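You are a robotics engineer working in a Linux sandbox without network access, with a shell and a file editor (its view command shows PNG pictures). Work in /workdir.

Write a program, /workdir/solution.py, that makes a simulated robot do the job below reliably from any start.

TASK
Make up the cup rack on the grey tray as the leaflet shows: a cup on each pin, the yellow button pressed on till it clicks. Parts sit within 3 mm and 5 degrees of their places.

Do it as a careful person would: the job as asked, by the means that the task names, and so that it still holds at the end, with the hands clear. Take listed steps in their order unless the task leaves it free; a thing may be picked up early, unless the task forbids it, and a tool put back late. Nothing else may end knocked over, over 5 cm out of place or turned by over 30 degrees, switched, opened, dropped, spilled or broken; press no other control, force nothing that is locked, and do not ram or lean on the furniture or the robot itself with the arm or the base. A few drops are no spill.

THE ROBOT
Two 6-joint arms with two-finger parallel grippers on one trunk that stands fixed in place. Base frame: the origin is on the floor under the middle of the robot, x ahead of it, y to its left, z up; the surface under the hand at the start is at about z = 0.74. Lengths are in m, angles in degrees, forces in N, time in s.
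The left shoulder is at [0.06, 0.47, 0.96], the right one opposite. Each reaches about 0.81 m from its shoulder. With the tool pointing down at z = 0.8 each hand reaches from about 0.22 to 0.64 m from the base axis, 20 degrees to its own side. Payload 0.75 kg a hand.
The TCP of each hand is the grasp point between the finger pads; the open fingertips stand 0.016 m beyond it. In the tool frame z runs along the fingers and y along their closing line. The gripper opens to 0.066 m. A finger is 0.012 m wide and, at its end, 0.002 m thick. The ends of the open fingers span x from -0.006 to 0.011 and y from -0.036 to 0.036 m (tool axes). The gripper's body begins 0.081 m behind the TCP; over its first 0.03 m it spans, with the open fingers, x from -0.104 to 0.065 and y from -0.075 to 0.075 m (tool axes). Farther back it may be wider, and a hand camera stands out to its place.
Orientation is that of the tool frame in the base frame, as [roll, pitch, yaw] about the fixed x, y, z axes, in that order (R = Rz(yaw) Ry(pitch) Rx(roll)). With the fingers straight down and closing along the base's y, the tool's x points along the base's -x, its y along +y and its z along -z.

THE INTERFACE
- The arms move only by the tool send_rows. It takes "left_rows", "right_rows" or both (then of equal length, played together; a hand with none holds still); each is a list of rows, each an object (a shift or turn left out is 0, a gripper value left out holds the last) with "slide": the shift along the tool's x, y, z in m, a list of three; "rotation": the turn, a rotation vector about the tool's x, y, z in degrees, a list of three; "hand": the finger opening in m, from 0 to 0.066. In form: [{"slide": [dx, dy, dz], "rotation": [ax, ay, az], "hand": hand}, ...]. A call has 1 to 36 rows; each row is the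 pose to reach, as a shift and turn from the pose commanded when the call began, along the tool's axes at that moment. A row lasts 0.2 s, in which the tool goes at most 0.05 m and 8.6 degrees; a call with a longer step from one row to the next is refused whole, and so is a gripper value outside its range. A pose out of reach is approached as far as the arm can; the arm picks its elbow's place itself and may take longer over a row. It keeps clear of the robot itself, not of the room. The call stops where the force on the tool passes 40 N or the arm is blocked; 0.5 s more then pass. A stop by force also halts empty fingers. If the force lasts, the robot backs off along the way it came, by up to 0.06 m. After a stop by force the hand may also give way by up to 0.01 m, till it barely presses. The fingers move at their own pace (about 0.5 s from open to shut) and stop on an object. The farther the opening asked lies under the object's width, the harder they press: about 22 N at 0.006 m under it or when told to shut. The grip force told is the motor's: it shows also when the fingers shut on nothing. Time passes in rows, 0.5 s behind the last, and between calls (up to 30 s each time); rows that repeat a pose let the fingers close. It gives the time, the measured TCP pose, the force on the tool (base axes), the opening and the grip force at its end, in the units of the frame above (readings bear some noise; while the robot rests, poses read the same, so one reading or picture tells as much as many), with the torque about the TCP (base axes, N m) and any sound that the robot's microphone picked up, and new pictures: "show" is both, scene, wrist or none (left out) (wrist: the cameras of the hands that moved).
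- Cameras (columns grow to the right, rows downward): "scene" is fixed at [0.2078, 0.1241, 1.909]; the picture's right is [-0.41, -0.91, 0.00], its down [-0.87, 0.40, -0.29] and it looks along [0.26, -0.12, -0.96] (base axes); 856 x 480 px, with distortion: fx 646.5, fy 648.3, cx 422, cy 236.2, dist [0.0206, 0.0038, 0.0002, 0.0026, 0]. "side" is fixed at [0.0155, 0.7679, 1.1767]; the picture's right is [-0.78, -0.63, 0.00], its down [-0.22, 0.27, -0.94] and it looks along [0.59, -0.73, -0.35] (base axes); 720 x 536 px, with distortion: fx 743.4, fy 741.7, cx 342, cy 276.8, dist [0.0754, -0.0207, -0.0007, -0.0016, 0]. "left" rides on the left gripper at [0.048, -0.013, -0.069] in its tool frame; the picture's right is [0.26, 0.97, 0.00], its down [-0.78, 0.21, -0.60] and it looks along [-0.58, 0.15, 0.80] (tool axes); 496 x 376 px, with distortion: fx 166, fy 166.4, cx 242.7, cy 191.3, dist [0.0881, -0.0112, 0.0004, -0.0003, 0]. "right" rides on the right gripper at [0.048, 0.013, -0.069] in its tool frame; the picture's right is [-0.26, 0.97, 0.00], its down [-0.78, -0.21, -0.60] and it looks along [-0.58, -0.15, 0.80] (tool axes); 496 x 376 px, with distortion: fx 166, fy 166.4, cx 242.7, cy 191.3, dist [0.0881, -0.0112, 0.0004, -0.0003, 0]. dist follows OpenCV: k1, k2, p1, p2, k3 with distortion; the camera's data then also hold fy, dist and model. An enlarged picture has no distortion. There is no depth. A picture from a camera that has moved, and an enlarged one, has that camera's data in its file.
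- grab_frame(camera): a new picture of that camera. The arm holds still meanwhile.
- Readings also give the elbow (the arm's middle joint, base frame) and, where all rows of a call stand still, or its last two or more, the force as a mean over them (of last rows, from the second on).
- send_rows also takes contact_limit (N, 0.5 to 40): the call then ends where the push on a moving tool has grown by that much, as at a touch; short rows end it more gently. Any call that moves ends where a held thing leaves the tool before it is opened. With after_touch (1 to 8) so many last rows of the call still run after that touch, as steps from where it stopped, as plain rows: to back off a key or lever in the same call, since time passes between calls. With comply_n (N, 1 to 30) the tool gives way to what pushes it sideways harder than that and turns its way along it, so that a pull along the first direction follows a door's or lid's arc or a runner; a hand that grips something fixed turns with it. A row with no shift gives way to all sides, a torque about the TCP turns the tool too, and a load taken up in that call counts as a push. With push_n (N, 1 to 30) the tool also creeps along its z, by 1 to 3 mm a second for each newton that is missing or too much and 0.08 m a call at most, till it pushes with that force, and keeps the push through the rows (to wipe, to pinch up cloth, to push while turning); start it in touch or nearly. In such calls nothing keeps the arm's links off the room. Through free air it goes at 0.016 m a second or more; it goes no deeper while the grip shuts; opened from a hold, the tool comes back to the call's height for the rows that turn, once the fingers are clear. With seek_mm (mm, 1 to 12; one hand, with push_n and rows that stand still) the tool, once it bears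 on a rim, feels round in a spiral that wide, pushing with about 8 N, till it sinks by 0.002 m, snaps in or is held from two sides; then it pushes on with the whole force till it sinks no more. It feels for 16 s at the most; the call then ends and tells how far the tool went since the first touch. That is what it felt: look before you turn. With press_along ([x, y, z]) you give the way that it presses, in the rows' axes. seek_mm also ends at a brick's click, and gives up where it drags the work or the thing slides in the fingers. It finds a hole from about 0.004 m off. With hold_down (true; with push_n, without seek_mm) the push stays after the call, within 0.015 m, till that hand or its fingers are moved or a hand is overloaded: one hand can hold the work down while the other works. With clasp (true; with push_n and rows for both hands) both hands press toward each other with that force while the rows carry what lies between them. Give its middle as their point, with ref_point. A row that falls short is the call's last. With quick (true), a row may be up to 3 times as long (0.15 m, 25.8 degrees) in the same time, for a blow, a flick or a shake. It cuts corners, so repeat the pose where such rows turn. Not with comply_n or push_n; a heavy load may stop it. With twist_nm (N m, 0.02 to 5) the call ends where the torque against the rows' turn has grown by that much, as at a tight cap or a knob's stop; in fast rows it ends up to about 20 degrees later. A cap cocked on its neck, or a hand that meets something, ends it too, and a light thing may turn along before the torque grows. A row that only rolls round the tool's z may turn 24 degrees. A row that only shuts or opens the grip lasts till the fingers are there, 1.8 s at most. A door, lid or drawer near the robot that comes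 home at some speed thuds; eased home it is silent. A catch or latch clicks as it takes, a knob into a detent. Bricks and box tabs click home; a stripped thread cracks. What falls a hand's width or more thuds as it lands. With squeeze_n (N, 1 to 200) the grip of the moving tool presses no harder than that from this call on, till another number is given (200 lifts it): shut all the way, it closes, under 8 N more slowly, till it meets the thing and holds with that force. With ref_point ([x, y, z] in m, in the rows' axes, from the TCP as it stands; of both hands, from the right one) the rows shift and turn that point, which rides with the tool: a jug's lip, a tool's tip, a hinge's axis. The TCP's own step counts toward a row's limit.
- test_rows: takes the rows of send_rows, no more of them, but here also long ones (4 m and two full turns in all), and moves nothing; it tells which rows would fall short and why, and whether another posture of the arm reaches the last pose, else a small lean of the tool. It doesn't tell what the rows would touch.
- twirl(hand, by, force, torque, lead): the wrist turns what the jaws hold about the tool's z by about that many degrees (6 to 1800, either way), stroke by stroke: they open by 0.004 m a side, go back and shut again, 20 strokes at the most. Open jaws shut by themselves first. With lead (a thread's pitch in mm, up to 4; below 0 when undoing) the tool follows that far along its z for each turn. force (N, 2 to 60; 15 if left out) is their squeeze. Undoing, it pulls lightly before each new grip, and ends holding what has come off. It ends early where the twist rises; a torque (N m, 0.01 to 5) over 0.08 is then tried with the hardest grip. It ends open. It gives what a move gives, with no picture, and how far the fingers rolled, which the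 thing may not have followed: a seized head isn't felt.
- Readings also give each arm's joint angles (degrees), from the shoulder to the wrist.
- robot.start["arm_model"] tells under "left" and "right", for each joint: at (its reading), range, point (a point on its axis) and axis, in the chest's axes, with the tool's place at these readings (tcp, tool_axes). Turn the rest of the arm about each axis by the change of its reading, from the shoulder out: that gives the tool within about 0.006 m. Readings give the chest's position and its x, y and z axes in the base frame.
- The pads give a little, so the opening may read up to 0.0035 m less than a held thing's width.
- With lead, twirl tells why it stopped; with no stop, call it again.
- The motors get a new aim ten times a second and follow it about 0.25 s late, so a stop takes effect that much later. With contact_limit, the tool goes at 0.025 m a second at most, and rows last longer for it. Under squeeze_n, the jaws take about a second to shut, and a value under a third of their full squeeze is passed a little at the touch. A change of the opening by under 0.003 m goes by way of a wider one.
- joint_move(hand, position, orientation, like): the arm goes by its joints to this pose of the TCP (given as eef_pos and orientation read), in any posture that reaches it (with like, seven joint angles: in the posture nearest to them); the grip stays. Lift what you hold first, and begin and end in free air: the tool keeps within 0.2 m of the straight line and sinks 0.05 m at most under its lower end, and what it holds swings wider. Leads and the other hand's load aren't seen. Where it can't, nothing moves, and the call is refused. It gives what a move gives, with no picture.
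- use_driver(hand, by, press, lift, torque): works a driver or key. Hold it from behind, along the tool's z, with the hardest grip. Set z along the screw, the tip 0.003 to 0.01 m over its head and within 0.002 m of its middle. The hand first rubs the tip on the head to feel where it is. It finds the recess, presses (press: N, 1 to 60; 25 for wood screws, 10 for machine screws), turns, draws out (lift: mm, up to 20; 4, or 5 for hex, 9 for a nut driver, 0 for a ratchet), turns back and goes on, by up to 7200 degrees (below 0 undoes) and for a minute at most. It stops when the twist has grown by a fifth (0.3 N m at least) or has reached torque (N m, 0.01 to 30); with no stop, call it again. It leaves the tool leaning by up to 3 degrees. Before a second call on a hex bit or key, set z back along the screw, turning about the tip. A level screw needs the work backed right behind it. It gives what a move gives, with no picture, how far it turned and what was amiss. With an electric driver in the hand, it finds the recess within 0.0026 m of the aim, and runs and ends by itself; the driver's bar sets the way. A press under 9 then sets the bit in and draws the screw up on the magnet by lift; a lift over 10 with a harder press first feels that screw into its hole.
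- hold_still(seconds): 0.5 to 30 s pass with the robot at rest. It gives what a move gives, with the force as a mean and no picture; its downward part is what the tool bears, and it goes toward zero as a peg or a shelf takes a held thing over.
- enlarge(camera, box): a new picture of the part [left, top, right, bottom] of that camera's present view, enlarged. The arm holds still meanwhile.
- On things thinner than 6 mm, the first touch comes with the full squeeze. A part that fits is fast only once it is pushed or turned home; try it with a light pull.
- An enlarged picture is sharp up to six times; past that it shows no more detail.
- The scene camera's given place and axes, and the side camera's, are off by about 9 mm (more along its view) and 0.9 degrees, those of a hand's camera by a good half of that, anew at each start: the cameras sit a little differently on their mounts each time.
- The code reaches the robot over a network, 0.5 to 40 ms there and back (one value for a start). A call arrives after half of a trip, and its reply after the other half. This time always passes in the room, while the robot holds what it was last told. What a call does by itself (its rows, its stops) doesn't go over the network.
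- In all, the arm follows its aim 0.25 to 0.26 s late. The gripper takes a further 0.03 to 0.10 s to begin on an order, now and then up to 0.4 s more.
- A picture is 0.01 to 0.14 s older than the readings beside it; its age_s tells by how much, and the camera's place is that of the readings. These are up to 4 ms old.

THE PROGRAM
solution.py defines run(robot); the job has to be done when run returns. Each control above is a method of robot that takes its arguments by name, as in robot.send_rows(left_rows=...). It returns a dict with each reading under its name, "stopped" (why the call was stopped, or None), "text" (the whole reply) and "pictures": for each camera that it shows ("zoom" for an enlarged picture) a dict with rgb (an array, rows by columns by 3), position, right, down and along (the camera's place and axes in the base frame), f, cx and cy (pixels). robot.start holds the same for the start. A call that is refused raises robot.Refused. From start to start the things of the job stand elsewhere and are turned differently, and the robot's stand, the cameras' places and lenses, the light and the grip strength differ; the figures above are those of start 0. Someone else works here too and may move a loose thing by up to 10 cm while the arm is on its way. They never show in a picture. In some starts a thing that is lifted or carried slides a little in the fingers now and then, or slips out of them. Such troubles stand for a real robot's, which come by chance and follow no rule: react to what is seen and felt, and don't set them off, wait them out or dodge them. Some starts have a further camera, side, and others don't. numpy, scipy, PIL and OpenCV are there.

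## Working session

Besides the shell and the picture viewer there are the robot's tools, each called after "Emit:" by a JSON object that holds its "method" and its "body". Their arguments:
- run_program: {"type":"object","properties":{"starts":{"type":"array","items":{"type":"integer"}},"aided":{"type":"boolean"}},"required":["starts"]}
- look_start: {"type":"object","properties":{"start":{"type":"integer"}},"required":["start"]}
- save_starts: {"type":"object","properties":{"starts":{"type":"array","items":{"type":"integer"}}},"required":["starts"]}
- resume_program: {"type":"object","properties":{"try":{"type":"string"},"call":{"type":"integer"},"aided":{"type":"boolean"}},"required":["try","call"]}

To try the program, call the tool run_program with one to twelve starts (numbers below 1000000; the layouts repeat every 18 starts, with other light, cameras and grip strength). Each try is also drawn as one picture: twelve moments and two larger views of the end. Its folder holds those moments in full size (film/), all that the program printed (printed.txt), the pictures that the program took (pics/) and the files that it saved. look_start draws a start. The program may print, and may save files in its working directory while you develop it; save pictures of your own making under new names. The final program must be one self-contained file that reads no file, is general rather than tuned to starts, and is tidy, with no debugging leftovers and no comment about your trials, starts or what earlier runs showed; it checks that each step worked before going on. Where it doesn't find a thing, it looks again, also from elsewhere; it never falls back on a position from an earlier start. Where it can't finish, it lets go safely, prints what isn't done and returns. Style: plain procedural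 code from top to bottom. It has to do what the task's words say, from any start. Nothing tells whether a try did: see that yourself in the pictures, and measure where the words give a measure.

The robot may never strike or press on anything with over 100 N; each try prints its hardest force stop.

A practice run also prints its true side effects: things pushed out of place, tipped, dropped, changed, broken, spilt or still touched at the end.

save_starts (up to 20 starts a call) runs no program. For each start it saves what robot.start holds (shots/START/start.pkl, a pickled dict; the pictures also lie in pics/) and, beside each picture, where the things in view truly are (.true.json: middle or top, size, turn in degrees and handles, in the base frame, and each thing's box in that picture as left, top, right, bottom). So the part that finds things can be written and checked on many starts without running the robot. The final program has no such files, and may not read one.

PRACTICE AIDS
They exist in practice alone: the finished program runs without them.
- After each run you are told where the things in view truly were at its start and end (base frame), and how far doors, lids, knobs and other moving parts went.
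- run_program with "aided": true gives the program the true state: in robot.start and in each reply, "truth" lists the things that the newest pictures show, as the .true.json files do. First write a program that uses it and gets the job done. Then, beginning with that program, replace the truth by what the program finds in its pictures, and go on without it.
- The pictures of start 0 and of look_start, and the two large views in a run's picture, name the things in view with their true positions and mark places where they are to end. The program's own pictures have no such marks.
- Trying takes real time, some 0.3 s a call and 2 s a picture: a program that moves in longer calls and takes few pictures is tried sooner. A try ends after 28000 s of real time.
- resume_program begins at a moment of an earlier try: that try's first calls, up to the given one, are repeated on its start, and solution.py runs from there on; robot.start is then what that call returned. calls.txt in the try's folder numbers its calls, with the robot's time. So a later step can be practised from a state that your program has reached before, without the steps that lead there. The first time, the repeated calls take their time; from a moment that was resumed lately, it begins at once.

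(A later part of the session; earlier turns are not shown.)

```bash
cd /workdir && cat src/e_*.py src/g_*.py
```

```text
# ---------------------------------------------------------------- looking with a hand's camera

NOWHERE = pose((0, 0, -9))


def zoomed(robot, camera, view, points, least=2.0, most=3.0):
    """An enlarged view of the part of a view in which the given points of the room lie."""
    pixels = project(view, carry(inverse(where(view["camera"])), points))
    pixels = np.clip(pixels, 0, view["size"])
    half = view["size"] / np.clip((view["size"] / (np.ptp(pixels, axis=0) + 16)).min(), least, most) / 2
    middle = np.clip((pixels.min(0) + pixels.max(0)) / 2, half, view["size"] - half)
    corners = [int(round(value)) for value in (*(middle - half), *(middle + half))]
    return make_view(take(robot.enlarge(camera=camera, box=corners))["pictures"]["zoom"], view["camera"])


def hand_views(robot, hand, points=None):
    views = [make_view(take(robot.grab_frame(camera=hand))["pictures"][hand], hand + " camera")]
    if points is not None:
        views.append(zoomed(robot, hand, views[0], points))
    return views


def fit_camera_to_fingers(view, hand):
    """Finds how the camera sits on the hand from the outline of the open fingers."""
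    fingers = [hand + "+", hand + "-"]
    view = dict(view, image=np.maximum(view["image"], np.percentile(view["image"], 24, axis=(0, 1)).astype(np.float32)))
    return overall(locate([view], fingers, {hand + " camera": slack(4.5, 0.4)}, 0.93, 4, 10000)[0])


def lost(name):
    """A thing whose place isn't known is kept far under the floor."""
    return where(name)[2, 3] < 0


def standing():
    """The things whose place is known, that are not part of the robot and not in a hand."""
    return [name for name in BODIES if BODIES[name]["kind"] in SHAPES and lineage(name)[-1] not in HANDS and not lost(name)]


def in_sight(view):
    """The parts that a view should show well enough to go by, each with the slack that it has."""
    slacks = {}
    for name in standing():
        if name not in ("leaflet", "stand") and samples(view, name)[:, 15].sum() > 6:
            give = 0.3 if BODIES[name]["parent"] else 0.8 if name == "tray" else 1.5
            slacks[name] = slack((give, give, 0), (0, 0, 0.3 * give))
    return slacks


def sight(hand, views, stray=None, spread=None):
    """Finds the hand's true pose among the things around it; a stray one may be off by `spread`.

    Gives how well each thing matched, or nothing where the hand wasn't found.
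    """
    arm, slacks = ARMS[hand], in_sight(views[0])
    if sum(samples(views[0], name)[:, 15].sum() for name in slacks) < 70:
        return {}
    before = {name: BODIES[name]["pose"] for name in [hand, *slacks]}
    if stray in slacks:
        slacks[stray] = spread
    for doubt in (arm["doubt"], arm["doubt"] + arm["first doubt"]):
        free = {hand: hand_slack(hand, doubt) + slack(0.3, 0.08), **slacks}
        wide = np.trace(free[hand][:3, :3]) > (9 * MM) ** 2
        matches, left = locate(views, list(slacks), free, *((0.85, 4, 16000) if wide else (0.7, 2, 3000)), stray)
        worst = min(matches, key=lambda name: matches[name][1] - 0.3 * (name == stray))
        rest = {name: match for name, match in matches.items() if name != worst}
        if overall(matches) > 0.6 or overall(rest) > 0.68 and sum(shown for shown, _ in rest.values()) > 60:
            arm["doubt"] = doubt
            learn(hand, where(hand), left + slack(0.2, 0.05))
            if matches[worst][1] < 0.45:
                BODIES[worst]["pose"] = before[worst]
            return matches
        for name in before:
            BODIES[name]["pose"] = before[name]
    return {}


# ---------------------------------------------------------------- keeping clear, and choosing grips

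def skin(solids, spacing):
    """Points all over the faces of some solids."""
    points = []
    for part in solids:
        for triangle in part["corners"][ConvexHull(part["corners"]).simplices]:
            count = int(2 * length(triangle - np.roll(triangle, 1, 0)).max() / spacing) + 1
            mix = [(a, b, count - a - b) for a in range(count + 1) for b in range(count + 1 - a)]
            points.append(np.array(mix) / count @ triangle)
    points = np.vstack([part["corners"] for part in solids] + points)
    return points[np.unique(np.round(points / spacing), axis=0, return_index=True)[1]]


SKINS = {kind: skin(SHAPES[kind]["solids"], (14 if kind in (*HANDS, "forearm") else 8) * MM)
         for kind in ("left", "right", "forearm", "finger+", "finger-", "bar", "pin", "cup", "button")}


def gap(points, spare=(), reach=0.05):
    """For each set of points, how far it is from the nearest standing thing."""
    flat = points.reshape(-1, 3).astype(np.float32)
    least = np.minimum(4 * (flat[:, 2] - TABLE), reach)
    low = np.flatnonzero(flat[:, 2] < TABLE + 0.33)
    x, y, z = flat[low].T.copy()
    for name in standing():
        if name in spare:
            continue
        frame, solids = where(name), SHAPES[BODIES[name]["kind"]]["solids"]
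        corners = carry(frame, np.vstack([part["corners"] for part in solids]))
        start, end = corners.min(0) - reach, corners.max(0) + reach
        near = low[(z < end[2]) & (x > start[0]) & (x < end[0]) & (y > start[1]) & (y < end[1])]
        local = carry(inverse(frame), flat[near])
        for part in solids if len(near) else ():
            least[near] = np.minimum(least[near], (local @ part["planes"][:, :3].T + part["planes"][:, 3]).max(1))
    return least.reshape(points.shape[:-1]).min(-1)


def clearance(hand, joints, width, spare=()):
    """For each set of joint angles, the room that arm, hand and load have; the fingers may touch `spare`."""
    frames = true_pose(hand, joints)
    forearms = frames @ pose(-HAND_LENGTH * UP, turn("ZY", -joints[..., 5], -joints[..., 4]))
    near = [SKINS["finger+"] + (0, width / 2, 0), SKINS["finger-"] - (0, width / 2, 0)]
    load = ARMS[hand]["holds"]
    if load:
        near.append(carry(BODIES[load]["pose"], SKINS[BODIES[load]["kind"]]))
    body = np.minimum(gap(carry(frames, SKINS[hand])), gap(carry(forearms, SKINS["forearm"])))
    return np.minimum(gap(carry(frames, np.vstack(near)), spare), np.maximum(body - 5 * MM, 0.4 * body))


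def leg_costs(hand, starts, ends, width, count):
    """What straight moves of the joints cost, by their length and by how near they come to things."""
    joints = np.linspace(starts, ends, count)
    frames = true_pose(hand, joints.reshape(-1, 6)).reshape(count, -1, 4, 4)
    room = clearance(hand, joints.reshape(-1, 6), width).reshape(count, -1)
    load = ARMS[hand]["holds"]
    lowest = (frames @ BODIES[load]["pose"] if load else frames)[..., 2, 3]
    toll = 1 + 12 * np.clip(1 - room / 0.035, 0, 2) ** 2 + 3 * np.clip((TABLE + 0.13 - lowest) / 0.05, 0, 1)
    steps = length(np.diff(frames[..., :3, 3], axis=0)) + 0.001 * np.abs(ends - starts).max(-1) / count
    least = np.minimum(np.minimum(room[0], room[-1]) - 2 * MM, 8 * MM)
    return (steps * (toll[1:] + toll[:-1]) / 2).sum(0) + 100 * (room.min(0) < least) + 100 * (room[-1] < -2 * MM)


def ways_out(hand, joints, width):
    """The cheapest few stops above and behind a pose, with what it costs to get there."""
    frame = true_pose(hand, joints)
    inward = unit((SHOULDER[hand] - frame[:3, 3]) * (1, 1, 0))
    shifts = [up * UP + back * inward + side * np.cross(UP, inward) for up in (0, 0.035, 0.075, 0.115, 0.16, 0.2)
              for back, side in ((0, 0), (0.03, 0), (0.07, 0), (0.13, 0), (0.06, 0.06), (0.06, -0.06))]
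    stops = joints_for(hand, shifted(frame, np.array(shifts)))
    stops = np.vstack([joints, stops[leeway(hand, stops) > 0]])
    return stops, leg_costs(hand, np.broadcast_to(joints, stops.shape), stops, width, 9)


def travel(robot, hand, goal, width=None, anyway=False):
    """Takes the hand to a pose by a way that keeps clear of everything known, or `anyway` by the best there is."""
    opening = READING[hand + "_grip_width"] if width is None else max(width, READING[hand + "_grip_width"])
    start, end = ARMS[hand]["joints"], joints_for(hand, goal)
    (outs, out_costs), (ins, in_costs) = ways_out(hand, start, opening), ways_out(hand, end, opening)
    first, second = np.indices((len(outs), len(ins))).reshape(2, -1)
    known = out_costs[first] + in_costs[second]
    places = [true_pose(hand, stops)[:, :3, 3] for stops in (outs, ins)]
    span = length(places[0][first] - places[1][second])
    lower = np.minimum(places[0][first, 2], places[1][second, 2])
    tried = np.unique(np.concatenate([np.argsort(known + span - liking * lower)[:6] for liking in (0, 2, 4, 8, 30)]))
    costs = known[tried] + leg_costs(hand, outs[first[tried]], ins[second[tried]], opening, 24)
    best = tried[costs.argmin()]
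    if costs.min() > 100 and not anyway:
        return False
    return follow(robot, hand, [outs[first[best]], ins[second[best]], end], width=width)


def park(robot, hand):
    side = np.sign(SHOULDER[hand][1])
    goal = pose(SHOULDER[hand] + (0.09, 0.3 * side, 0.11), tool_axes(73 * side, 10))
    return length(where(hand)[:3, 3] - goal[:3, 3]) < 0.05 or any(travel(robot, hand, goal, None, True) for _ in range(3))


# For each kind of part, in the leaflet's order and in mm: its width and height, the heights at which it
# may be held (the best first), the opening to come with, how far out the pads meet its axis, how deep it
# goes into its seat and how well it has to be centred for that; and its weight in N.
PARTS = {kind: dict(zip(("width", "top", "holds", "opening", "pad", "depth", "within", "weight"), figures))
         for kind, *figures in (("bar", 40, 18, (10,), 56, 15, 22, 1.5, 6.5),
                                ("button", 26, 16, (10,), 46, 13, 9, 0.7, 0),
                                ("pin", 16, 143, (100, 112, 88, 122), 36, 9, 17, 0.7, 0.6),
                                ("cup", 40, 88, (76, 56), 58, 9, 85, 1.5, 0.3))}
SETBACKS = Counter()


def pad(kind):
    """The point between the fingers that is brought to a part's axis."""
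    return pose(np.array([3.4, 0, PARTS[kind]["pad"]]) * MM)


def grip_pose(kind, axes, height, along=0):
    """The hand's pose in the frame of a part."""
    return pose(np.stack(np.broadcast_arrays(0, along, height), -1) * MM, axes) @ inverse(pad(kind))


def stand_off(kind, height):
    """The hand's step back along its fingers to where it is well clear of a part."""
    return pose((0, 0, -(PARTS[kind]["top"] - height + 38) * MM))


def reach_costs(hand, frames):
    joints = joints_for(hand, frames)
    room = leeway(hand, joints)
    return np.where(room > 0, 3 * np.exp(-room / 4) + np.clip(np.abs(joints[..., 3]) - 30, 0, None) / 40, np.inf)


def station_costs(hand, kind, frames, height, rise, spare, most=6):
    """What it costs to have the hand at each pose, with the way in along the fingers and the way up."""
    ways = np.stack([frames, frames @ stand_off(kind, height), raised(frames, rise)])
    costs = reach_costs(hand, ways).max(0)
    order = np.argsort(costs)
    chosen = order[np.isfinite(costs[order])][:most]
    out = np.full(len(frames), np.inf)
    if len(chosen):
        ways = np.concatenate([ways, [frames @ twist(untwist(stand_off(kind, height)) / 2)]])[:, chosen]
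        room = clearance(hand, joints_for(hand, ways).reshape(-1, 6), PARTS[kind]["opening"] * MM, spare)
        room = room.reshape(4, -1).min(0)
        out[chosen] = np.where(room > 1.5 * MM, costs[chosen] + 6 * np.exp(-room / (5 * MM)), np.inf)
    return out


def round_station(hand, name, place, rise, lean, height):
    """The best azimuth, and its cost, for holding a round part at a place."""
    kind = BODIES[name]["kind"]
    offsets = np.array([0, 3, -3, 7, -7, 13, -13, 21, -21, 32, -32, 45, -45, 60, -60, 78, -78])
    azimuths = bearing(hand, place) + offsets
    frames = pose(place) @ grip_pose(kind, tool_axes(azimuths, lean), height)
    before = dict(BODIES[name])
    attach(name, None, pose(place))
    costs = station_costs(hand, kind, frames, height, rise, [name], len(offsets)) + np.abs(offsets) / 100
    BODIES[name].update(before)
    return costs.min(), azimuths[costs.argmin()]


def plan_round(name, place, rise, hands=HANDS, origin=None):
    """The cheapest way for one hand to take a round part and set it at a place, coming down by `rise`."""
    kind = BODIES[name]["kind"]
    origin = where(name)[:3, 3] if origin is None else origin
    best = {"cost": np.inf}
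    options = [(abs(lean - 20) / 25 + max(lean - 33, 0) / 4 + 0.4 * rank, lean, height)
               for lean in (5, 12, 20, 27, 33, 37, 41, 44, 47, 51) for rank, height in enumerate(PARTS[kind]["holds"])]
    for base, lean, height in sorted(options):
        for hand in hands:
            cost = base + SETBACKS[name, hand] + 2 * SETBACKS[name, hand, lean]
            if cost > best["cost"] - 0.3 or max(length((end - SHOULDER[hand])[:2]) for end in (origin, place)) \
                    > 0.61 + 0.21 * np.sin(np.radians(lean)):
                continue
            put_cost, put_azimuth = round_station(hand, name, place, rise, lean, height)
            if cost + put_cost < best["cost"]:
                take_cost, take_azimuth = round_station(hand, name, origin, 0.03, lean, height)
                if cost + put_cost + take_cost < best["cost"]:
                    best = {"cost": cost + put_cost + take_cost, "hand": hand, "name": name, "height": height,
                            "lean": lean, "grip": grip_pose(kind, tool_axes(take_azimuth, lean), height),
                            "turn": put_azimuth - take_azimuth}
    return best


# At long reach the bar is as much as a shoulder can raise. So the hand may close on it a little
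# askew, and it tips the bar onto its near edge, which brings the arm in, before it takes the weight.

SIDES, LEANS = (values.ravel() for values in np.meshgrid((90, -90), (10, 20, 28, 35, 40, 45)))
SKEWS, ROLLS = (values.ravel() for values in np.meshgrid((-4, 0, 4), np.arange(-12, 13, 4)))
TIPS = np.arange(-36, 37, 6)
BAR_HOLDS = grip_pose("bar", tool_axes(SIDES, LEANS), np.full(len(LEANS), 10))
BAR_GRIPS = pose(10 * MM * UP, turn("zy", SKEWS, ROLLS)) @ pose(-10 * MM * UP) @ BAR_HOLDS[:, None]
BAR_EDGES = np.sign(TIPS)[:, None] * (20 * MM, 0, 0)
BAR_TIPS = pose(BAR_EDGES, turn("y", TIPS)) @ pose(-BAR_EDGES)
HOLD_COSTS = np.abs(LEANS - 20) / 25 + np.clip(LEANS - 35, 0, None) / 5
GRIP_COSTS = SKEWS ** 2 / 16 + ROLLS ** 2 / 50
TIP_COSTS = TIPS ** 2 / 900


def strain_costs(hand, frames):
    """What it costs to bear the bar at each pose, by its moment and the arm's about the shoulder."""
    elbow, wrist, tool = arm_chain(hand, joints_for(hand, frames))
    moment = sum(weight * length((point - SHOULDER[hand])[..., :2])
                 for weight, point in ((8.5, elbow), (7.9, wrist), (11, tool[..., :3, 3])))
    return reach_costs(hand, frames) + np.exp((moment - 13.1) / 0.35)


def rough_bar_costs(hand, origins, goal):
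    """For each origin and hold, what carrying the bar would cost with nothing in the way."""
    origins = origins[..., None, None, :, :]
    return (HOLD_COSTS + strain_costs(hand, raised(goal, 0.035) @ BAR_HOLDS)
            + (GRIP_COSTS + reach_costs(hand, origins @ BAR_GRIPS)).min(-1)
            + (TIP_COSTS + strain_costs(hand, origins @ BAR_TIPS @ BAR_HOLDS[:, None])).min(-1))


def bar_station(hand, frame, grips, rise):
    before = dict(BODIES["bar"])
    attach("bar", None, frame)
    costs = station_costs(hand, "bar", frame @ grips, 10, rise, ["bar"], 8)
    BODIES["bar"].update(before)
    return costs


def plan_bar(origin, goal):
    """The cheapest way for one hand to carry the bar from one pose to another."""
    best = {"cost": np.inf}
    options = [(cost + SETBACKS["bar", hand, LEANS[k]], hand, k)
               for hand in HANDS for k, cost in enumerate(rough_bar_costs(hand, origin, goal))]
    for cost, hand, k in sorted(options)[:6]:
        if cost >= best["cost"]:
            break
        hold, tipped = BAR_HOLDS[k], origin @ BAR_TIPS @ BAR_HOLDS[k]
        room = clearance(hand, joints_for(hand, tipped), 0.04, ["bar"])
        tips = np.where(room > 2 * MM, TIP_COSTS + strain_costs(hand, tipped) + 6 * np.exp(-room / (5 * MM)), np.inf)
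        grips = GRIP_COSTS + bar_station(hand, origin, BAR_GRIPS[k], 0)
        cost = (HOLD_COSTS[k] + tips.min() + grips.min() + strain_costs(hand, raised(goal, 0.035) @ hold)
                + bar_station(hand, goal, hold[None], 0.035)[0] + SETBACKS["bar", hand, LEANS[k]])
        if cost < best["cost"]:
            best = {"cost": cost, "hand": hand, "name": "bar", "height": 10, "lean": LEANS[k], "turn": 0, "hold": hold,
                    "grip": BAR_GRIPS[k, grips.argmin()], "tip": BAR_TIPS[tips.argmin()]}
    return best


def plan_hook(origin, end):
    """The cheapest way to have the corners of the open fingertips in two of the bar's holes at both poses."""
    side, lean, along = (values.ravel() for values in np.meshgrid((0, 180), (15, 22, 28, 34, 40), (-105, -35, 35, 105)))
    grips = pose(np.c_[0 * along, along, 0 * along + 14] * MM, tool_axes(side, lean)) @ pose((-8.3 * MM, 0, -16 * MM))
    plans = []
    for hand in HANDS:
        costs = np.abs(lean - 22) / 25 + np.abs(along) / 70 + sum(bar_station(hand, frame, grips, 0) for frame in (origin, end))
        plans.append({"cost": costs.min(), "hand": hand, "name": "bar", "height": 10, "grip": grips[costs.argmin()]})
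    return min(plans, key=lambda plan: plan["cost"])


def plan_slide(goal, limit):
    """Where to slide the bar, and how, so that it can be taken to its goal for less than the limit."""
    origin = where("bar")
    x, y, yaw = (values.ravel() for values in np.meshgrid(np.arange(-0.12, 0.05, 0.008), np.arange(-0.15, 0.16, 0.025),
                                                         np.arange(-16, 17, 4)))
    steps = np.c_[x, y, np.zeros((len(x), 3)), np.radians(yaw)]
    ways = origin @ twist(np.linspace(0.25, 1, 4)[:, None, None] * steps)
    outline = SKINS["bar"][(np.abs(SKINS["bar"][:, 2] - 0.012) < 0.004)][::2]
    room = gap(carry(ways, outline), ["bar"])
    free = (room.min(0) > min(gap(carry(origin, outline)[None], ["bar"])[0] - MM, 9 * MM)) & (room[-1] > 11 * MM)
    ends, toll = ways[-1, free], (8 * np.hypot(x, y) + np.abs(yaw) / 16 + 3 * np.exp(-room[-1] / 0.008))[free]
    rough = toll + np.min([rough_bar_costs(hand, ends, goal).min(-1) for hand in HANDS], 0)
    best = {"cost": limit}
    for k in np.argsort(rough)[:25]:
        cost = toll[k] + plan_bar(ends[k], goal)["cost"] if rough[k] < best["cost"] else np.inf
        if cost < best["cost"]:
            plan = plan_hook(origin, ends[k])
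            if np.isfinite(plan["cost"]):
                best = dict(plan, cost=cost, end=ends[k])
    return best
```

```bash
cd /workdir && cat src/h_*.py src/i_*.py
```

```text
# ---------------------------------------------------------------- taking and setting down

def corners_of(name, frame=None):
    corners = np.vstack([part["corners"] for part in SHAPES[BODIES[name]["kind"]]["solids"]])
    return carry(where(name) if frame is None else frame, corners)


def miss(hand, goal, point):
    """How far a point of the hand is from where it would be with the hand at the goal."""
    return carry(where(hand), point) - carry(goal, point)


def steer(robot, hand, goal, point, within, height=2 * MM, tries=4):
    """Corrects the hand till a point of it is sideways within that distance of its goal."""
    for _ in range(tries):
        error = miss(hand, goal, point)
        if length(error[:2]) < within and abs(error[2]) < height:
            return True
        glide(robot, hand, raised(goal, error[2] * (abs(error[2]) < height)), 0.012)
    return length(miss(hand, goal, point)[:2]) < within


def upright_like(frame, yaw):
    return pose(frame[:3, 3], turn("z", yaw))


def holding(hand, kind):
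    return abs(READING[hand + "_grip_width"] / MM - PARTS[kind]["width"] - 1) < 6


def see_load(hand, views, wide=False):
    """Finds how the held part lies in the fingers."""
    name = ARMS[hand]["holds"]
    kind = BODIES[name]["kind"]
    spread = slack((6, 1, 6), (4, 12, 4)) if wide else slack((2, 0.6, 2), (1.5, 4, 1.5))
    before = BODIES[name]["pose"]
    share = overall(locate(views, [name], {name: slack_about(name, where(hand) @ pad(kind), spread)}, 0.72)[0])
    if share < 0.5:
        BODIES[name]["pose"] = before
    return share >= 0.5 or not wide and see_load(hand, views, True)


def see_part(robot, hand, name, give):
    """Looks at a standing part with a hand's camera; tells whether it is there."""
    bar = BODIES[name]["kind"] == "bar"
    views = hand_views(robot, hand, None if bar else corners_of(name))
    matches = sight(hand, views, name, slack((give, give, 0), (0, 0, 0.4 * give * bar)))
    return name in matches and matches[name][1] > 0.5


def approach(robot, plan, opening):
    """Brings the open hand to its planned pose on a part, looking twice; tells whether the part is there."""
    hand, name, grip = plan["hand"], plan["name"], plan["grip"]
    kind = BODIES[name]["kind"]
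    back, middle = stand_off(kind, plan["height"]), pad(kind)[:3, 3]
    attach(name, BODIES[name]["parent"], upright_like(where(name), heading(where(name)[:3, 0]) * (kind == "bar")))
    if not park(robot, HANDS[hand == "left"]) or not travel(robot, hand, where(name) @ grip @ back, opening):
        return False
    if not see_part(robot, hand, name, 4):
        return False
    joints = joints_for(hand, where(name) @ grip)
    if leeway(hand, joints) < -5 or clearance(hand, joints[None], opening, [name])[0] < -MM:
        return False
    steer(robot, hand, where(name) @ grip @ twist(0.8 * untwist(back)), middle, 3 * MM, 4 * MM)
    glide(robot, hand, where(name) @ grip @ pose((0, 0, -11 * MM)))
    if not see_part(robot, hand, name, 1.5):
        glide(robot, hand, where(hand) @ back)
        return False
    steer(robot, hand, where(name) @ grip @ pose((0, 0, -6 * MM * ("end" in plan))), middle, 1.3 * MM, 1.5 * MM)
    return True


def pick(robot, plan):
    """Takes a part as planned and lifts it; gives the seat that it came from, if it is in the hand."""
    hand, name = plan["hand"], plan["name"]
    kind = BODIES[name]["kind"]
    if not approach(robot, plan, PARTS[kind]["opening"] * MM):
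        return None
    resting, home = where(name), (BODIES[name]["parent"], BODIES[name]["pose"])
    set_grip(robot, hand, 0)
    if holding(hand, kind):
        attach(name, hand)
        ARMS[hand]["holds"] = name
        start = where(hand)
        if kind == "bar":
            BODIES[name]["pose"], start = inverse(plan["hold"]), resting @ plan["tip"] @ plan["hold"]
            ARMS[hand]["bears"] = 2
            glide(robot, hand, start, free=False)
        ARMS[hand]["bears"] = PARTS[kind]["weight"]
        any(glide(robot, hand, raised(start, 0.032), 0.008) for _ in range(3))
        if holding(hand, kind):
            return home
        attach(name, home[0], resting)
    let_go(robot, hand, plan)
    return None


def slide_bar(robot, plan):
    """Draws the bar over the table with the fingertips in two of its holes."""
    hand = plan["hand"]
    if not approach(robot, plan, OPEN):
        return False
    glide(robot, hand, where("bar") @ plan["grip"], 0.005, free=False)
    ARMS[hand]["bears"] = -4
    glide(robot, hand, where("bar") @ plan["grip"], 0.005, free=False)
    attach("bar", hand)
    glide(robot, hand, plan["end"] @ plan["grip"], 0.008, free=False)
    attach("bar", None, pose((*where("bar")[:2, 3], TABLE), turn("z", heading(where("bar")[:3, 0]))))
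    ARMS[hand]["bears"] = 0
    glide(robot, hand, raised(where(hand), 0.015), 0.008, free=False)
    glide(robot, hand, where(hand) @ pose((0, 0, -0.035)))
    return see_part(robot, hand, "bar", 8)


def seat_pose(seat):
    parent, local = seat
    return local if parent is None else where(parent) @ local


def over_seat(hand, seat, yaw, height):
    """The hand's pose that has its load upright at a height over a seat."""
    load = BODIES[ARMS[hand]["holds"]]
    frame = seat_pose(seat)
    return raised(frame if load["kind"] == "bar" else upright_like(frame, yaw), height) @ inverse(load["pose"])


def height_over(name, seat):
    return where(name)[2, 3] - seat_pose(seat)[2, 3]


def depth_of(kind, seat):
    """How far a part goes down into or onto a seat."""
    return PARTS[kind]["depth"] * MM if seat[0] else 0


def off_seat(name, seat):
    """How far a part is from its seat: the bar by the height of its ends, the others by their feet."""
    if name == "bar":
        return np.abs(carry(inverse(seat_pose(seat)) @ where(name), [(0, -0.17, 0), (0, 0.17, 0)])[:, 2]).max()
    return length(where(name)[:3, 3] - seat_pose(seat)[:3, 3])


def look_over(robot, hand, seat):
    """Finds the held part in the hand and the hand over the seat."""
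    name = ARMS[hand]["holds"]
    kind = BODIES[name]["kind"]
    around = carry(seat_pose(seat), [(x, y, depth_of(kind, seat)) for x in (-0.03, 0.03) for y in (-0.03, 0.03)])
    views = hand_views(robot, hand, None if kind == "bar" else np.vstack([around, where(name)[:3, 3]]))
    base = lineage(seat[0])[-1] if seat[0] else None
    return see_load(hand, views) & bool(sight(hand, views, base, slack((1.5, 1.5, 0), (0, 0, 0.5))))


def lower(robot, hand, seat, yaw):
    """Brings the held part down into or onto its seat; tells whether it is seen to be there."""
    name = ARMS[hand]["holds"]
    kind = BODIES[name]["kind"]
    depth, within = depth_of(kind, seat), PARTS[kind]["within"] * MM if seat[0] else 4 * MM
    for _ in range(5):
        for height, allowed in ((12 * MM, 3 * within), (4 * MM, within)):
            if not holding(hand, kind):
                return False
            look_over(robot, hand, seat)
            steer(robot, hand, over_seat(hand, seat, yaw, depth + height), BODIES[name]["pose"][:3, 3], allowed,
                  max(height / 3, 2 * MM), 5)
        glide(robot, hand, over_seat(hand, seat, yaw, max(depth - 11 * MM, -2 * MM)), 0.005, free=False)
        if height_over(name, seat) < max(depth - 5 * MM, 4 * MM):
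            if depth > 11 * MM:
                glide(robot, hand, over_seat(hand, seat, yaw, -3 * MM), 0.012, free=False)
            look_over(robot, hand, seat)
            if off_seat(name, seat) < 6 * MM and holding(hand, kind):
                return True
        glide(robot, hand, raised(where(hand), depth + 14 * MM - height_over(name, seat)), 0.008)
    return False


def press(robot, hand, seat):
    """Pushes the held button down, harder and harder, till it clicks; tells whether it did."""
    goal = shifted(where(hand), seat_pose(seat)[:3, 3] - where("button")[:3, 3] - 2 * MM * UP)
    for push in range(3, 22, 3):
        if not clicked():
            ARMS[hand]["bears"] = -push
            glide(robot, hand, goal, 0.005, free=False)
    return clicked()


def clicked():
    return bool(SOUNDS) and SOUNDS[-1] != "pop"


def let_go(robot, hand, plan):
    """Takes the load off the arm, opens the fingers and backs off."""
    kind = BODIES[plan["name"]]["kind"]
    if abs(ARMS[hand]["bears"]) > 1:
        ARMS[hand]["bears"] = 0
        glide(robot, hand, where(hand), 0.008, free=False)
    set_grip(robot, hand, (PARTS[kind]["opening"] - 3) * MM)
    ARMS[hand].update(holds=None, bears=0)
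    glide(robot, hand, where(hand) @ stand_off(kind, plan["height"]), 0.012)


def put(robot, plan, seat, yaw):
    """Carries the held part to a seat and sets it there, still held; tells whether that worked."""
    hand, name = plan["hand"], plan["name"]
    kind = BODIES[name]["kind"]
    for _ in range(4):
        if not holding(hand, kind):
            break
        see_load(hand, hand_views(robot, hand))
        if travel(robot, hand, over_seat(hand, seat, yaw, depth_of(kind, seat) + 24 * MM)):
            return lower(robot, hand, seat, yaw)
    return False


def is_seated(robot, hand, name, seat):
    """Looks whether a part that was let go lies as it should; if not, it counts as loose where it is."""
    views = hand_views(robot, hand, None if name == "bar" else corners_of(name))
    matches = sight(hand, views, name, slack((1.5, 1.5, 4), (1, 1, 0.5)))
    if name in matches and matches[name][1] > 0.5 and off_seat(name, seat) > 4 * MM:
        attach(name, None)
        return False
    if seat[0]:
        attach(name, seat[0], seat_pose(seat))
    else:
        attach(name, None, pose((*where(name)[:2, 3], TABLE), turn("z", heading(where(name)[:3, 0]))))
    return True


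def move_part(robot, plan, seat):
    """Takes a part to a seat, or else back to where it came from; tells whether it got to the seat."""
    hand, name = plan["hand"], plan["name"]
    home = pick(robot, plan)
    if not home:
        return False
    SOUNDS.clear()
    done = put(robot, plan, seat, plan["turn"]) and (name != "button" or not seat[0] or press(robot, hand, seat))
    if not done and holding(hand, BODIES[name]["kind"]):
        seat = home
        put(robot, plan, home, 0)
    if not holding(hand, BODIES[name]["kind"]):
        attach(name, None, NOWHERE)
        let_go(robot, hand, plan)
        return False
    attach(name, seat[0], seat_pose(seat))
    let_go(robot, hand, plan)
    return is_seated(robot, hand, name, seat) and done
# ---------------------------------------------------------------- finding things on the table

CELL = 2.5 * MM
GRID = np.stack(np.meshgrid(np.arange(0.18, 0.84, CELL), np.arange(-0.8, 0.8, CELL), TABLE), -1)[:, :, 0]


def set_up_things(robot):
    add_body("scene camera", None, camera_pose(robot.start["pictures"]["scene"]))
    add_body("stand", "stand", pose(TABLE * UP))
    for name in ("tray", "leaflet", "bar", "block", "button"):
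        add_body(name, name, NOWHERE)
    for number, socket in enumerate(SOCKETS, 1):
        add_body(f"pin {number}", "pin", pose(np.r_[socket, 13] * MM), "block")
        add_body(f"cup {number}", "cup", NOWHERE)


def from_above(view, height):
    """A view as it would look from straight above, for what lies at one height over the table."""
    if ("above", height) not in view:
        pixels = project(view, carry(inverse(where(view["camera"])), GRID + height * UP))
        view["above", height] = {"image": colours(view["image"], pixels), "valid": in_picture(view, pixels)}
    return view["above", height]


def right_colour(flat, kind):
    """Where in a view from above the colour suits the top of a kind of thing."""
    rgb = flat["image"]
    usual = np.median(rgb[flat["valid"]].mean(-1)) if flat["valid"].any() else 0
    if kind == "bar":
        return cv2.dilate(rgb.mean(-1), np.ones((9, 9))) < usual
    if kind == "cup":
        whiteness = cv2.dilate(2 * rgb.min(-1) - rgb.max(-1), np.ones((7, 7)))
        return cv2.erode(whiteness, np.ones((5, 5))) > 0.9 * usual
    if kind == "button":
        yellow = (rgb[..., :2].min(-1) - rgb[..., 2]) / (rgb.sum(-1) + 20)
        around = cv2.circle(np.zeros((21, 21), np.uint8), (10, 10), 10, 1)
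        return cv2.erode(yellow, np.ones((5, 5))) > np.maximum(1.5 * cv2.dilate(yellow, around), 0.15)
    return True


def scan(view, kind, count):
    """The likeliest poses for a kind of thing that stands on the table, by its level top edges."""
    rows = SHAPES[kind]["edges"]
    rows = rows[(np.abs(rows[:, 5]) < 0.01) & (np.maximum(rows[:, 8], rows[:, 11]) > 0.9)]
    rows = rows[np.searchsorted(np.cumsum(rows[:, 15]), (np.arange(90) + 0.5) / 90 * rows[:, 15].sum())]
    heights = np.round(rows[:, 2] / (8 * MM)) * 8 * MM
    border, maps, round_part = 80, {}, kind in ("cup", "button", "pin")
    for height in set(heights):
        flat = from_above(view, height)
        maps[height] = np.pad(edge_maps(flat, 2 - round_part) * flat["valid"],
                              ((0, 0), (border, border), (border, border)))
    normals = np.cross(UP, rows[:, 3:6])
    signs = np.sign((normals * rows[:, 12:15]).sum(1).round(6))
    angles = np.arctan2(normals[:, 1], normals[:, 0]) + np.pi * (signs < 0)
    best, yaws = np.zeros(GRID.shape[:2], np.float32), np.zeros(GRID.shape[:2])
    for yaw in (0,) if round_part else range(-90, 90, 2):
        layers = np.round((angles + np.radians(yaw)) * 6 / np.pi).astype(int) % 12 + 12 * (signs == 0)
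        cells = np.round(rows[:, :3] @ turn("z", yaw).T / CELL).astype(int) + border
        score = np.zeros_like(best)
        for height, layer, (x, y, _) in zip(heights, layers, cells):
            score += maps[height][layer, y:y + len(best), x:x + best.shape[1]]
        best, yaws = np.maximum(best, score), np.where(score > best, yaw, yaws)
    best *= right_colour(from_above(view, heights[0]), kind)
    peaks = np.argwhere((best > 0) & (best == cv2.dilate(best, np.ones((11, 11)))))
    peaks = sorted(map(tuple, peaks), key=lambda peak: -best[peak])[:count]
    return [pose(GRID[peak], turn("z", yaws[peak])) for peak in peaks]


def find(view, name, frames):
    """Tries a lost thing at each of some poses, and leaves it where it matches the view best, if well enough."""
    kind, names = BODIES[name]["kind"], with_riders(name)
    camera = BODIES[view["camera"]]["pose"]
    planar = {name: slack((4, 4, 0), (0, 0, 2))}
    best, best_frame = 0.6, NOWHERE
    for frame in frames:
        attach(name, None, frame)
        if gap(raised(frame, 0.01)[None, None, :3, 3], names)[0] < 0.008:
            continue
        shown = fit([view], names, planar)[0][name][0]
        frame = where(name)
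        share = overall(fit([view], names, {**planar, view["camera"]: slack((0, 0, 12), 0)}, (2, 1.5, 1.5))[0])
        BODIES[view["camera"]]["pose"] = camera
        if share > best and shown > {"button": 5, "cup": 12, "pin": 12}.get(kind, 40):
            best, best_frame = share, frame
    attach(name, None, best_frame)


def find_lost(view):
    """Seeks every lost thing that stands on the table."""
    for kind in ("tray", "leaflet", "block", "bar", "button", "cup", "pin"):
        names = [name for name in named(kind) if lost(name) and not BODIES[name]["parent"]]
        if names and kind != "leaflet":
            frames = scan(view, kind, 16 if kind == "cup" else 8)
            if kind in ("tray", "block"):
                frames += [frame @ pose(axes=turn("z", 180)) for frame in frames]
            for name in names:
                find(view, name, frames)
        elif names and not lost("tray"):
            attach("leaflet", None, where("tray") @ pose((0.19, 0, 0)))
            find(view, "leaflet", search(view, names, "leaflet", slack((45, 90, 0), (0, 0, 4)), 4, 30000))


def seats(kind):
    """Where the parts of a kind belong: on what, and at which pose in its frame. The outermost come first."""
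    places = {"bar": [("tray", (0, 0, 20))], "button": [("tray", (*STUD, 18))],
              "pin": [("bar", (0, y, 1)) for y in HOLES],
              "cup": [(pin, (0, 0, 58)) for pin in named("pin") if BODIES[pin]["parent"] == "bar"]}[kind]
    return sorted([(parent, pose(np.array(place) * MM)) for parent, place in places],
                  key=lambda seat: -abs(seat_pose(seat)[1, 3]))


def sitter(seat):
    """The name of the part that is at a seat, if any."""
    return next((name for name, body in BODIES.items()
                 if body["parent"] == seat[0] and length(body["pose"][:3, 3] - seat[1][:3, 3]) < 0.01), None)


def shows(view, name, least, unseen):
    """Whether a view shows a thing about where it is taken to be; `unseen` is the answer where it is hidden."""
    before = BODIES[name]["pose"]
    shown, share = fit([view], [name], {name: slack((2, 2, 0), (0, 0, 0.7))}, (3, 2, 1.5, 1.5))[0][name]
    if BODIES[name]["parent"] or length(BODIES[name]["pose"][:3, 3] - before[:3, 3]) < 3 * MM:
        BODIES[name]["pose"] = before
    return share > least if shown > 5 else unseen


def check_riders(robot, view):
    """Checks the parts in the block and on the tray, and tries the lost ones at the empty places there."""
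    for root in ("block", "tray"):
        if lost(root):
            continue
        close = zoomed(robot, "scene", view, np.vstack([corners_of(root), corners_of(root) + 0.14 * UP]), 2, 5)
        for name in with_riders(root)[1:]:
            if not lost(name) and not shows(close, name, 0.4, True):
                attach(name, None, NOWHERE)
        for name in [name for kind in PARTS for name in named(kind) if lost(name) and not BODIES[name]["parent"]]:
            kind = BODIES[name]["kind"]
            for seat in seats(kind) + [("block", pose(np.r_[socket, 13] * MM)) for socket in SOCKETS if kind == "pin"]:
                if lost(name) and root in lineage(seat[0]) and not sitter(seat):
                    attach(name, seat[0], seat_pose(seat))
                    if not shows(close, name, 0.65, False):
                        attach(name, None, NOWHERE)


def look_from_above(robot):
    """Checks all that is known in the scene camera's picture, and seeks there what is not."""
    for hand in HANDS:
        park(robot, hand)
    view = make_view(take(robot.grab_frame(camera="scene"))["pictures"]["scene"], "scene camera")
    known = [name for name in standing() if name != "stand" and not BODIES[name]["parent"]]
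    if known:
        fit([view], known, {"scene camera": slack(2, 0.1)})
    for name in known:
        if not shows(view, name, 0.5, True):
            attach(name, None, NOWHERE)
    find_lost(view)
    if not known:
        found = [name for name in standing() if name != "stand"]
        free = {name: slack((4, 4, 0), (0, 0, 2)) for name in found if not BODIES[name]["parent"]}
        fit([view], found, {"scene camera": slack((9, 9, 12), 0.9), **free}, (3, 2, 2, 1.5, 1.5, 1.5))
    check_riders(robot, view)
    return view


def look_with_hand(robot, hand, swing):
    """Looks over the table from high up; tells whether the hand's camera and its place were found."""
    azimuth = swing * np.sign(SHOULDER[hand][1])
    goal = pose(SHOULDER[hand] + turn("z", azimuth) @ (0.38, 0, 0.04), tool_axes(azimuth, 10))
    if not park(robot, HANDS[hand == "left"]) or not travel(robot, hand, goal, OPEN):
        return False
    view = hand_views(robot, hand)[0]
    ARMS[hand]["camera found"] = ARMS[hand]["camera found"] or fit_camera_to_fingers(view, hand) > 0.8
    placed = ARMS[hand]["camera found"] and bool(sight(hand, [view]))
    if placed or lost("tray"):
        find_lost(view)
    return placed


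def missing():
    return [name for name in BODIES if lost(name) and name not in ("leaflet", "block")]


def survey(robot):
    """Looks over the table; while something is missing, also more closely and from the hands."""
    view = look_from_above(robot)
    for x, y in ((x, y) for y in (0, 0.3, -0.3, 0.6, -0.6) for x in (0.65, 0.35)):
        if missing():
            find_lost(zoomed(robot, "scene", view, np.array([(x, y, TABLE)]), 2.5, 2.5))
    for swing, hand in ((swing, hand) for swing in (-45, -5, -70) for hand in HANDS):
        if missing():
            look_with_hand(robot, hand, swing)
```

```bash
cd /workdir && cat src/j_*.py dev/harness.py dev/dbg.py dev/ov.py dev/build.py; ls runs runs/*017* | head -50
```

```text
# ---------------------------------------------------------------- the job

def empty_seats(kind):
    return [seat for seat in seats(kind) if not sitter(seat)]


def table_spots(name):
    """Free places on the table, between the two arms, as seats."""
    spots = np.array([(x, y, TABLE) for x in np.arange(0.27, 0.48, 0.04) for y in np.arange(-0.2, 0.21, 0.04)])
    room = gap(spots[:, None] + 0.03 * UP * (1, 0, 0) + np.array([0.015, 0.06])[:, None] * UP, [name], 0.06)
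    order = np.argsort(length(spots - (0.35, 0, TABLE)) - 5 * room)
    return [(None, pose(spot)) for spot in spots[order[room[order] > 0.04]]]


def plan_to(name, seat, origin=None):
    rise = depth_of(BODIES[name]["kind"], seat) + 20 * MM
    return dict(plan_round(name, seat_pose(seat)[:3, 3], rise, origin=origin), seat=seat)


def plan_clearing():
    """A move to a free place for a cup that would be hard to get at behind the full rack, if there is one."""
    add_body("full rack", "full rack", pose(), "tray")
    cups = [name for name in named("cup") if not lost(name) and not BODIES[name]["parent"]]
    hard = [name for name in cups if plan_to(name, (None, where(name)))["cost"] > 8 and SETBACKS[name] < 2]
    del BODIES["full rack"]
    plans = [plan_to(name, spot) for name in hard for spot in table_spots(name)[:3]]
    return min(plans + [{"cost": np.inf}], key=itemgetter("cost"))


def plan_next(kind):
    """The move that fills the outermost empty seat; where no hand reaches both ends, the first half of it."""
    order = seats(kind)
    if kind == "pin" and not any(map(sitter, order)):
        best = plan_clearing()
        if "hand" in best:
            SETBACKS[best["name"]] += 1
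            return best
    first = next(number for number, seat in enumerate(order) if not sitter(seat))
    goal, later = order[first], order[first + 1:]
    loose = [name for name in named(kind) if not lost(name) and name not in map(sitter, order)]
    passing = [sitter(seat) for seat in later if kind == "pin" and sitter(seat)]
    best = {"cost": np.inf}
    for name in loose + passing:
        best = min(best, plan_to(name, goal), key=itemgetter("cost"))
    if best["cost"] < RELAY_COST + 2 or not loose:
        return best
    relays = [seat for seat in later[::-1] if not sitter(seat)][:2] if kind == "pin" else table_spots(loose[0])[:4]
    for relay in relays:
        onward = plan_to(loose[0], goal, seat_pose(relay)[:3, 3])["cost"] + RELAY_COST
        for name in loose:
            if onward < best["cost"]:
                plan = plan_to(name, relay)
                best = min(best, dict(plan, cost=plan["cost"] + onward), key=itemgetter("cost"))
    return best


def mount_bar(robot):
    """Sets the bar into the cradles; where it lies too far off to be lifted, it is first drawn nearer."""
    seat = seats("bar")[0]
    if (where("bar")[:3, 1] @ where("tray")[:3, 1]) < 0:
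        attach("bar", None, where("bar") @ pose(axes=turn("z", 180)))
    plan = plan_bar(where("bar"), seat_pose(seat))
    if plan["cost"] > 6 and SETBACKS["slides"] < 3:
        slide = plan_slide(seat_pose(seat), plan["cost"] - 1.5)
        if "end" in slide:
            SETBACKS["slides"] += 1
            return slide_bar(robot, slide)
    return try_plan(robot, dict(plan, seat=seat))


def try_plan(robot, plan):
    """Carries a plan out; one that fails is dearer the next time."""
    if "hand" not in plan:
        return False
    if move_part(robot, plan, plan["seat"]):
        return True
    SETBACKS.update([(plan["name"], plan["hand"]), (plan["name"], plan["hand"], plan["lean"])])
    return False


def undone():
    """The kinds of part that are not all in their places, in the leaflet's order."""
    return [kind for kind in PARTS if sum(bool(sitter(seat)) for seat in seats(kind)) < len(named(kind))]


RELAY_COST = 5


def run(robot):
    set_up_arms(robot)
    set_up_things(robot)
    look_from_above(robot)
    for hand in HANDS:
        any(look_with_hand(robot, hand, swing) for swing in (-42, -20, -60, 0))
    failures = 0
    for _ in range(60):
        survey(robot)
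        if not undone() or failures > 6:
            break
        kind = undone()[0]
        if lost("tray") or kind == "bar" and lost("bar"):
            worked = False
        else:
            worked = mount_bar(robot) if kind == "bar" else try_plan(robot, plan_next(kind))
        failures = 0 if worked else failures + 1
    for hand in HANDS:
        park(robot, hand)
    for kind in undone():
        print(f"Not done: {len(named(kind)) - sum(bool(sitter(seat)) for seat in seats(kind))} x {kind} not in place.")

# ======== development harness (not part of the final program)
import pickle as _pk, time as _tm, copy as _cp, os as _os, traceback as _tb
np.set_printoptions(precision=1,suppress=True,linewidth=220)
_T=open('trace.txt','w'); _S=[]; _N={'pic':0,'loc':0,'call':0}; _os.makedirs('ov',exist_ok=True); _t0=_tm.time()
def say(*a): print('[%d c%d %.0fs]'%(_N['loc'],_N['call'],_tm.time()-_t0),*a,file=_T,flush=True)
def _six(T): s=untwist(T); return np.r_[s[:3]*1e3,np.degrees(s[3:])]
def _overlay(view,names,s=1.5):
    im=np.clip(view['image'][:,:,::-1]*1.5,0,255).astype('u1'); im=cv2.resize(im,None,fx=s,fy=s,interpolation=cv2.INTER_CUBIC); im=cv2.copyMakeBorder(im,0,max(0,570-len(im)),0,0,0)[:570]
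    for n in names:
        rows=samples(view,n)
        if not len(rows): continue
        _,px,nr,sg=in_image(view,inverse(where(view['camera']))@where(n),rows); off,cl=find_edges(view,px,nr,sg,1.5)
        for p,o,c in zip(px,off,cl):
            x,y=np.round((p+.5)*s-.5).astype(int); im[max(y,0):y+2,max(x,0):x+2]=(0,255,0) if c>.2 and abs(o)<1 else (0,200,255) if c>.2 else (0,0,255)
    return im
_mv=make_view
def make_view(picture,camera):
    v=_mv(picture,camera); _N['pic']+=1; v['id']=_N['pic']
    _pk.dump((dict(picture,rgb=cv2.imencode('.png',picture['rgb'],[16,1])[1]),camera),open('ov/p%03d.pkl'%v['id'],'wb')); return v
_loc=locate
def locate(views,names,free,*a,**k):
    _N['loc']+=1; _S.append((_N['loc'],_cp.deepcopy(BODIES),_cp.deepcopy(ARMS),[v['id'] for v in views],names,free,a,k)); b=next(iter(free)); P=BODIES[b]['pose']
    m,left=_loc(views,names,free,*a,**k); _S[-1]+=({n:BODIES[n]['pose'] for n in free},)
    say('  locate',b,'%.2f'%overall(m),'step',_six(inverse(P)@BODIES[b]['pose']),'sd',np.sqrt(np.diag(left))*np.r_[[1e3]*3,[57.3]*3],' '.join('%s:%d/%.1f'%(n,*q) for n,q in m.items()))
    return m,left
class _Robot:
    def __init__(s,r): s._r=r
    def __getattr__(s,n):
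        f=getattr(s._r,n)
        if n in('start','Refused'): return f
        def call(**k):
            r=f(**k); _N['call']+=1
            if n not in('grab_frame','enlarge'):
                h=k.get('hand') or ('left' if 'left_rows' in k else 'right'); opt={a:b for a,b in k.items() if a[-4:]!='rows'}
                if n=='send_rows': opt['n']=len(k[h+'_rows'])
                extra=[l for l in r['text'].split('\n') if l.split(':')[0] not in r and l.strip()]
                say('   ',n,h[0],opt,'t%.0f'%r['time'],np.array(r[h+'_eef_pos'])*1e3,'F',r[h+'_wrist_force'],'w%.1f'%(r[h+'_grip_width']*1e3),r[h+'_grip_force'],(r['stopped'] or '')[:75],{a:b for a,b in r.items() if a not in s._r.start and 'mean force' not in a and 'allow a turn' not in a and 'stop' not in a} or '',extra or '')
            return r
        return call
_F=[]; _fo=follow
def follow(robot,hand,path,*a,**k):
    arm=ARMS[hand]; b=(arm['joints'],arm['way'],arm['lag']); r=_fo(robot,hand,path,*a,**k); G=true_pose(hand,path[-1]); P=BODIES[arm['holds']]['pose'][:3,3] if arm['holds'] else np.zeros(3)
    _F.append((hand,b,path[-1],arm['joints'],arm_joints(hand,arm['aim']),arm['way'],arm['holds'],k.get('free',True),r,arm['bears'],READING[hand+'_wrist_force']))
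    say('      err',(carry(where(hand),P)-carry(G,P))*1e3,'dq',(arm['joints']-path[-1])*10,'q',arm['joints'].round(0),'way',arm['way'].astype(int)); return r
def _wrap(name,before=None,after=None):
    f=globals().get(name)
    if f is None: return
    def w(*a,**k):
        if before: say('>>',name,before(*a,**k))
        r=f(*a,**k)
        if after: say('<<',name,after(r,*a,**k))
        return r
    globals()[name]=w
def _plan(p): return ' '.join('%s=%s'%(k,('%.1f'%v if isinstance(v,float) else v)) for k,v in p.items() if k in('name','hand','cost','lean','height','turn'))+(' seat %s %s'%(p['seat'][0],p['seat'][1][:3,3]*1e3) if 'seat' in p else '')
_wrap('try_plan',lambda r,p:_plan(p),lambda x,r,p:(x,p.get('name')))
_wrap('slide_bar',lambda r,p:_plan(p),lambda x,r,p:(x,_six(inverse(p['end'])@where('bar'))))
_wrap('approach',None,lambda x,*a:x); _wrap('pick',None,lambda x,*a:bool(x)); _wrap('press',None,lambda x,*a:(x,SOUNDS))
_wrap('travel',None,lambda x,r,h,*a:(x,h))
_wrap('lower',None,lambda x,r,h,seat,y:(x,_six(inverse(seat_pose(seat))@where(ARMS[h]['holds']))[:5]))
_wrap('off_seat',None,lambda x,n,seat:'%s %.1f %s'%(n,x*1e3,_six(inverse(seat_pose(seat))@where(n))[:5]))
_wrap('look_with_hand',None,lambda x,r,h,s:(x,h,s))
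_wrap('find',None,lambda x,v,n,f:(n,'lost' if lost(n) else where(n)[:2,3]*1e3))
_fit=fit; _L={}
def fit(views,names,*a,**k):
    r=_fit(views,names,*a,**k); _L['m']=r[0]; return r
_sh=shows; _SH=[]
def shows(view,name,*a):
    r=_sh(view,name,*a); _SH.append('%s:%d/%.2f%s'%(name,*_L['m'][name],'' if r else '!!')); return r
_lfa=look_from_above
def look_from_above(robot):
    _SH.clear(); v=_lfa(robot); _N['loc']+=1; _S.append((_N['loc'],_cp.deepcopy(BODIES),_cp.deepcopy(ARMS),[v['id']],[n for n in standing() if n!='stand'],{},(),{},{}))
    say('== survey',' '.join(_SH),'LOST',[n for n in BODIES if lost(n)]); return v
_run=run
def run(robot):
    try: _run(_Robot(robot))
    except Exception: say(_tb.format_exc()); raise
    finally: _pk.dump(_S,open('states.pkl','wb')); _pk.dump((BODIES,ARMS,_F),open('end.pkl','wb'))
import numpy as np, cv2, glob, pickle, sys, os
np.set_printoptions(precision=2,suppress=True,linewidth=200)
def load(upto='z'):
    g={'__name__':'sol'}
    for f in sorted(glob.glob('/workdir/src/*.py')):
        if os.path.basename(f)[0]<=upto: exec(compile(open(f).read(),f,'exec'),g)
    return g
def overlay(g,view,names,s=2,reach=1.5,gain=1.5):
    im=np.clip(view['image'][:,:,::-1]*gain,0,255).astype('u1'); im=cv2.resize(im,None,fx=s,fy=s,interpolation=cv2.INTER_CUBIC)
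    for n in names:
        rows=g['samples'](view,n)
        if not len(rows): continue
        _,px,nr,sg=g['in_image'](view,g['inverse'](g['where'](view['camera']))@g['where'](n),rows)
        off,cl=g['find_edges'](view,px,nr,sg,reach)
        for p,o,c in zip(px,off,cl):
            col=(0,255,0) if c>.2 and abs(o)<1 else (0,200,255) if c>.2 else (0,0,255)
            x,y=np.round((p+.5)*s-.5).astype(int); im[max(y,0):y+(2 if s>1 else 1),max(x,0):x+(2 if s>1 else 1)]=col
    return im
def replay(g,run,k,after=False):
    """restores the state before locate number k; gives views,names,free,args"""
    S=pickle.load(open(f'/workdir/runs/{run}/states.pkl','rb')); _,B,A,ids,names,free,a,kw,*post=[s for s in S if s[0]==k][0]
    if after:
        for n,p in post[0].items(): B[n]['pose']=p
    g['BODIES'].clear(); g['BODIES'].update(B); g['ARMS'].clear(); g['ARMS'].update(A); V=[]
    for i in ids:
        p,c=pickle.load(open(f'/workdir/runs/{run}/ov/p%03d.pkl'%i,'rb')); p['rgb']=cv2.imdecode(p['rgb'],1); V.append(g['make_view'](p,c))
    return V,names,free,a,kw
def six(g,T): s=g['untwist'](T); return np.r_[s[:3]*1e3,np.degrees(s[3:])]
# usage: ov.py run k [k...]  -> dev/a.png (overlays after the fit)
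from dbg import *
g=load('z'); I=[]
for k in sys.argv[2:]:
    V,names,free,a,kw=replay(g,sys.argv[1],int(k),True)
    ims=[overlay(g,v,names,1.5 if v['size'][0]<600 else 1) for v in V]; H=max(len(i) for i in ims)
    im=np.hstack([cv2.copyMakeBorder(i,0,H-len(i),0,0,0) for i in ims]); cv2.putText(im,k,(5,25),0,.9,(0,0,255),2); I.append(im)
W=max(i.shape[1] for i in I)
if W<900 and len(I)>1:
    H=max(len(i) for i in I); I=[cv2.copyMakeBorder(i,0,H-len(i),0,W-i.shape[1],0) for i in I]; I+=[I[0]*0]*(len(I)%2); I=[np.hstack(I[k:k+2]) for k in range(0,len(I),2)]; W*=2
cv2.imwrite('/workdir/dev/a.png',np.vstack([cv2.copyMakeBorder(i,0,0,0,W-i.shape[1],0) for i in I]))
import sys,glob,os
# usage: build.py [upto] [extra files...]
upto=sys.argv[1] if len(sys.argv)>1 else 'z'
s=''.join(open(f).read() for f in sorted(glob.glob('/workdir/src/*.py')) if os.path.basename(f)[0]<=upto)
for f in sys.argv[2:]: s+='\n'+open(f).read()
open('/workdir/solution.py','w').write(s.rstrip()+'\n'); compile(s,'solution.py','exec'); print(len(s.splitlines()),'lines')
runs:
002_start1
003_start0
004_start0
005_start0
006_start0
007_start0
008_start0
009_start4
010_start5
011_start4
011_start5
011_start8
012_start17
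012_start4
012_start5
012_start6
012_start8
013_start8
014_start8
015_start17
015_start5
015_start6
015_start8
016_start0
016_start17
016_start6
016_start8
017_start19
017_start22
017_start26
017_start32

runs/017_start19:
calls.txt
end.pkl
film
film.png
ov
pics
printed.txt
solution.py
states.pkl
trace.txt

runs/017_start22:
calls.txt
end.pkl
film
film.png
```

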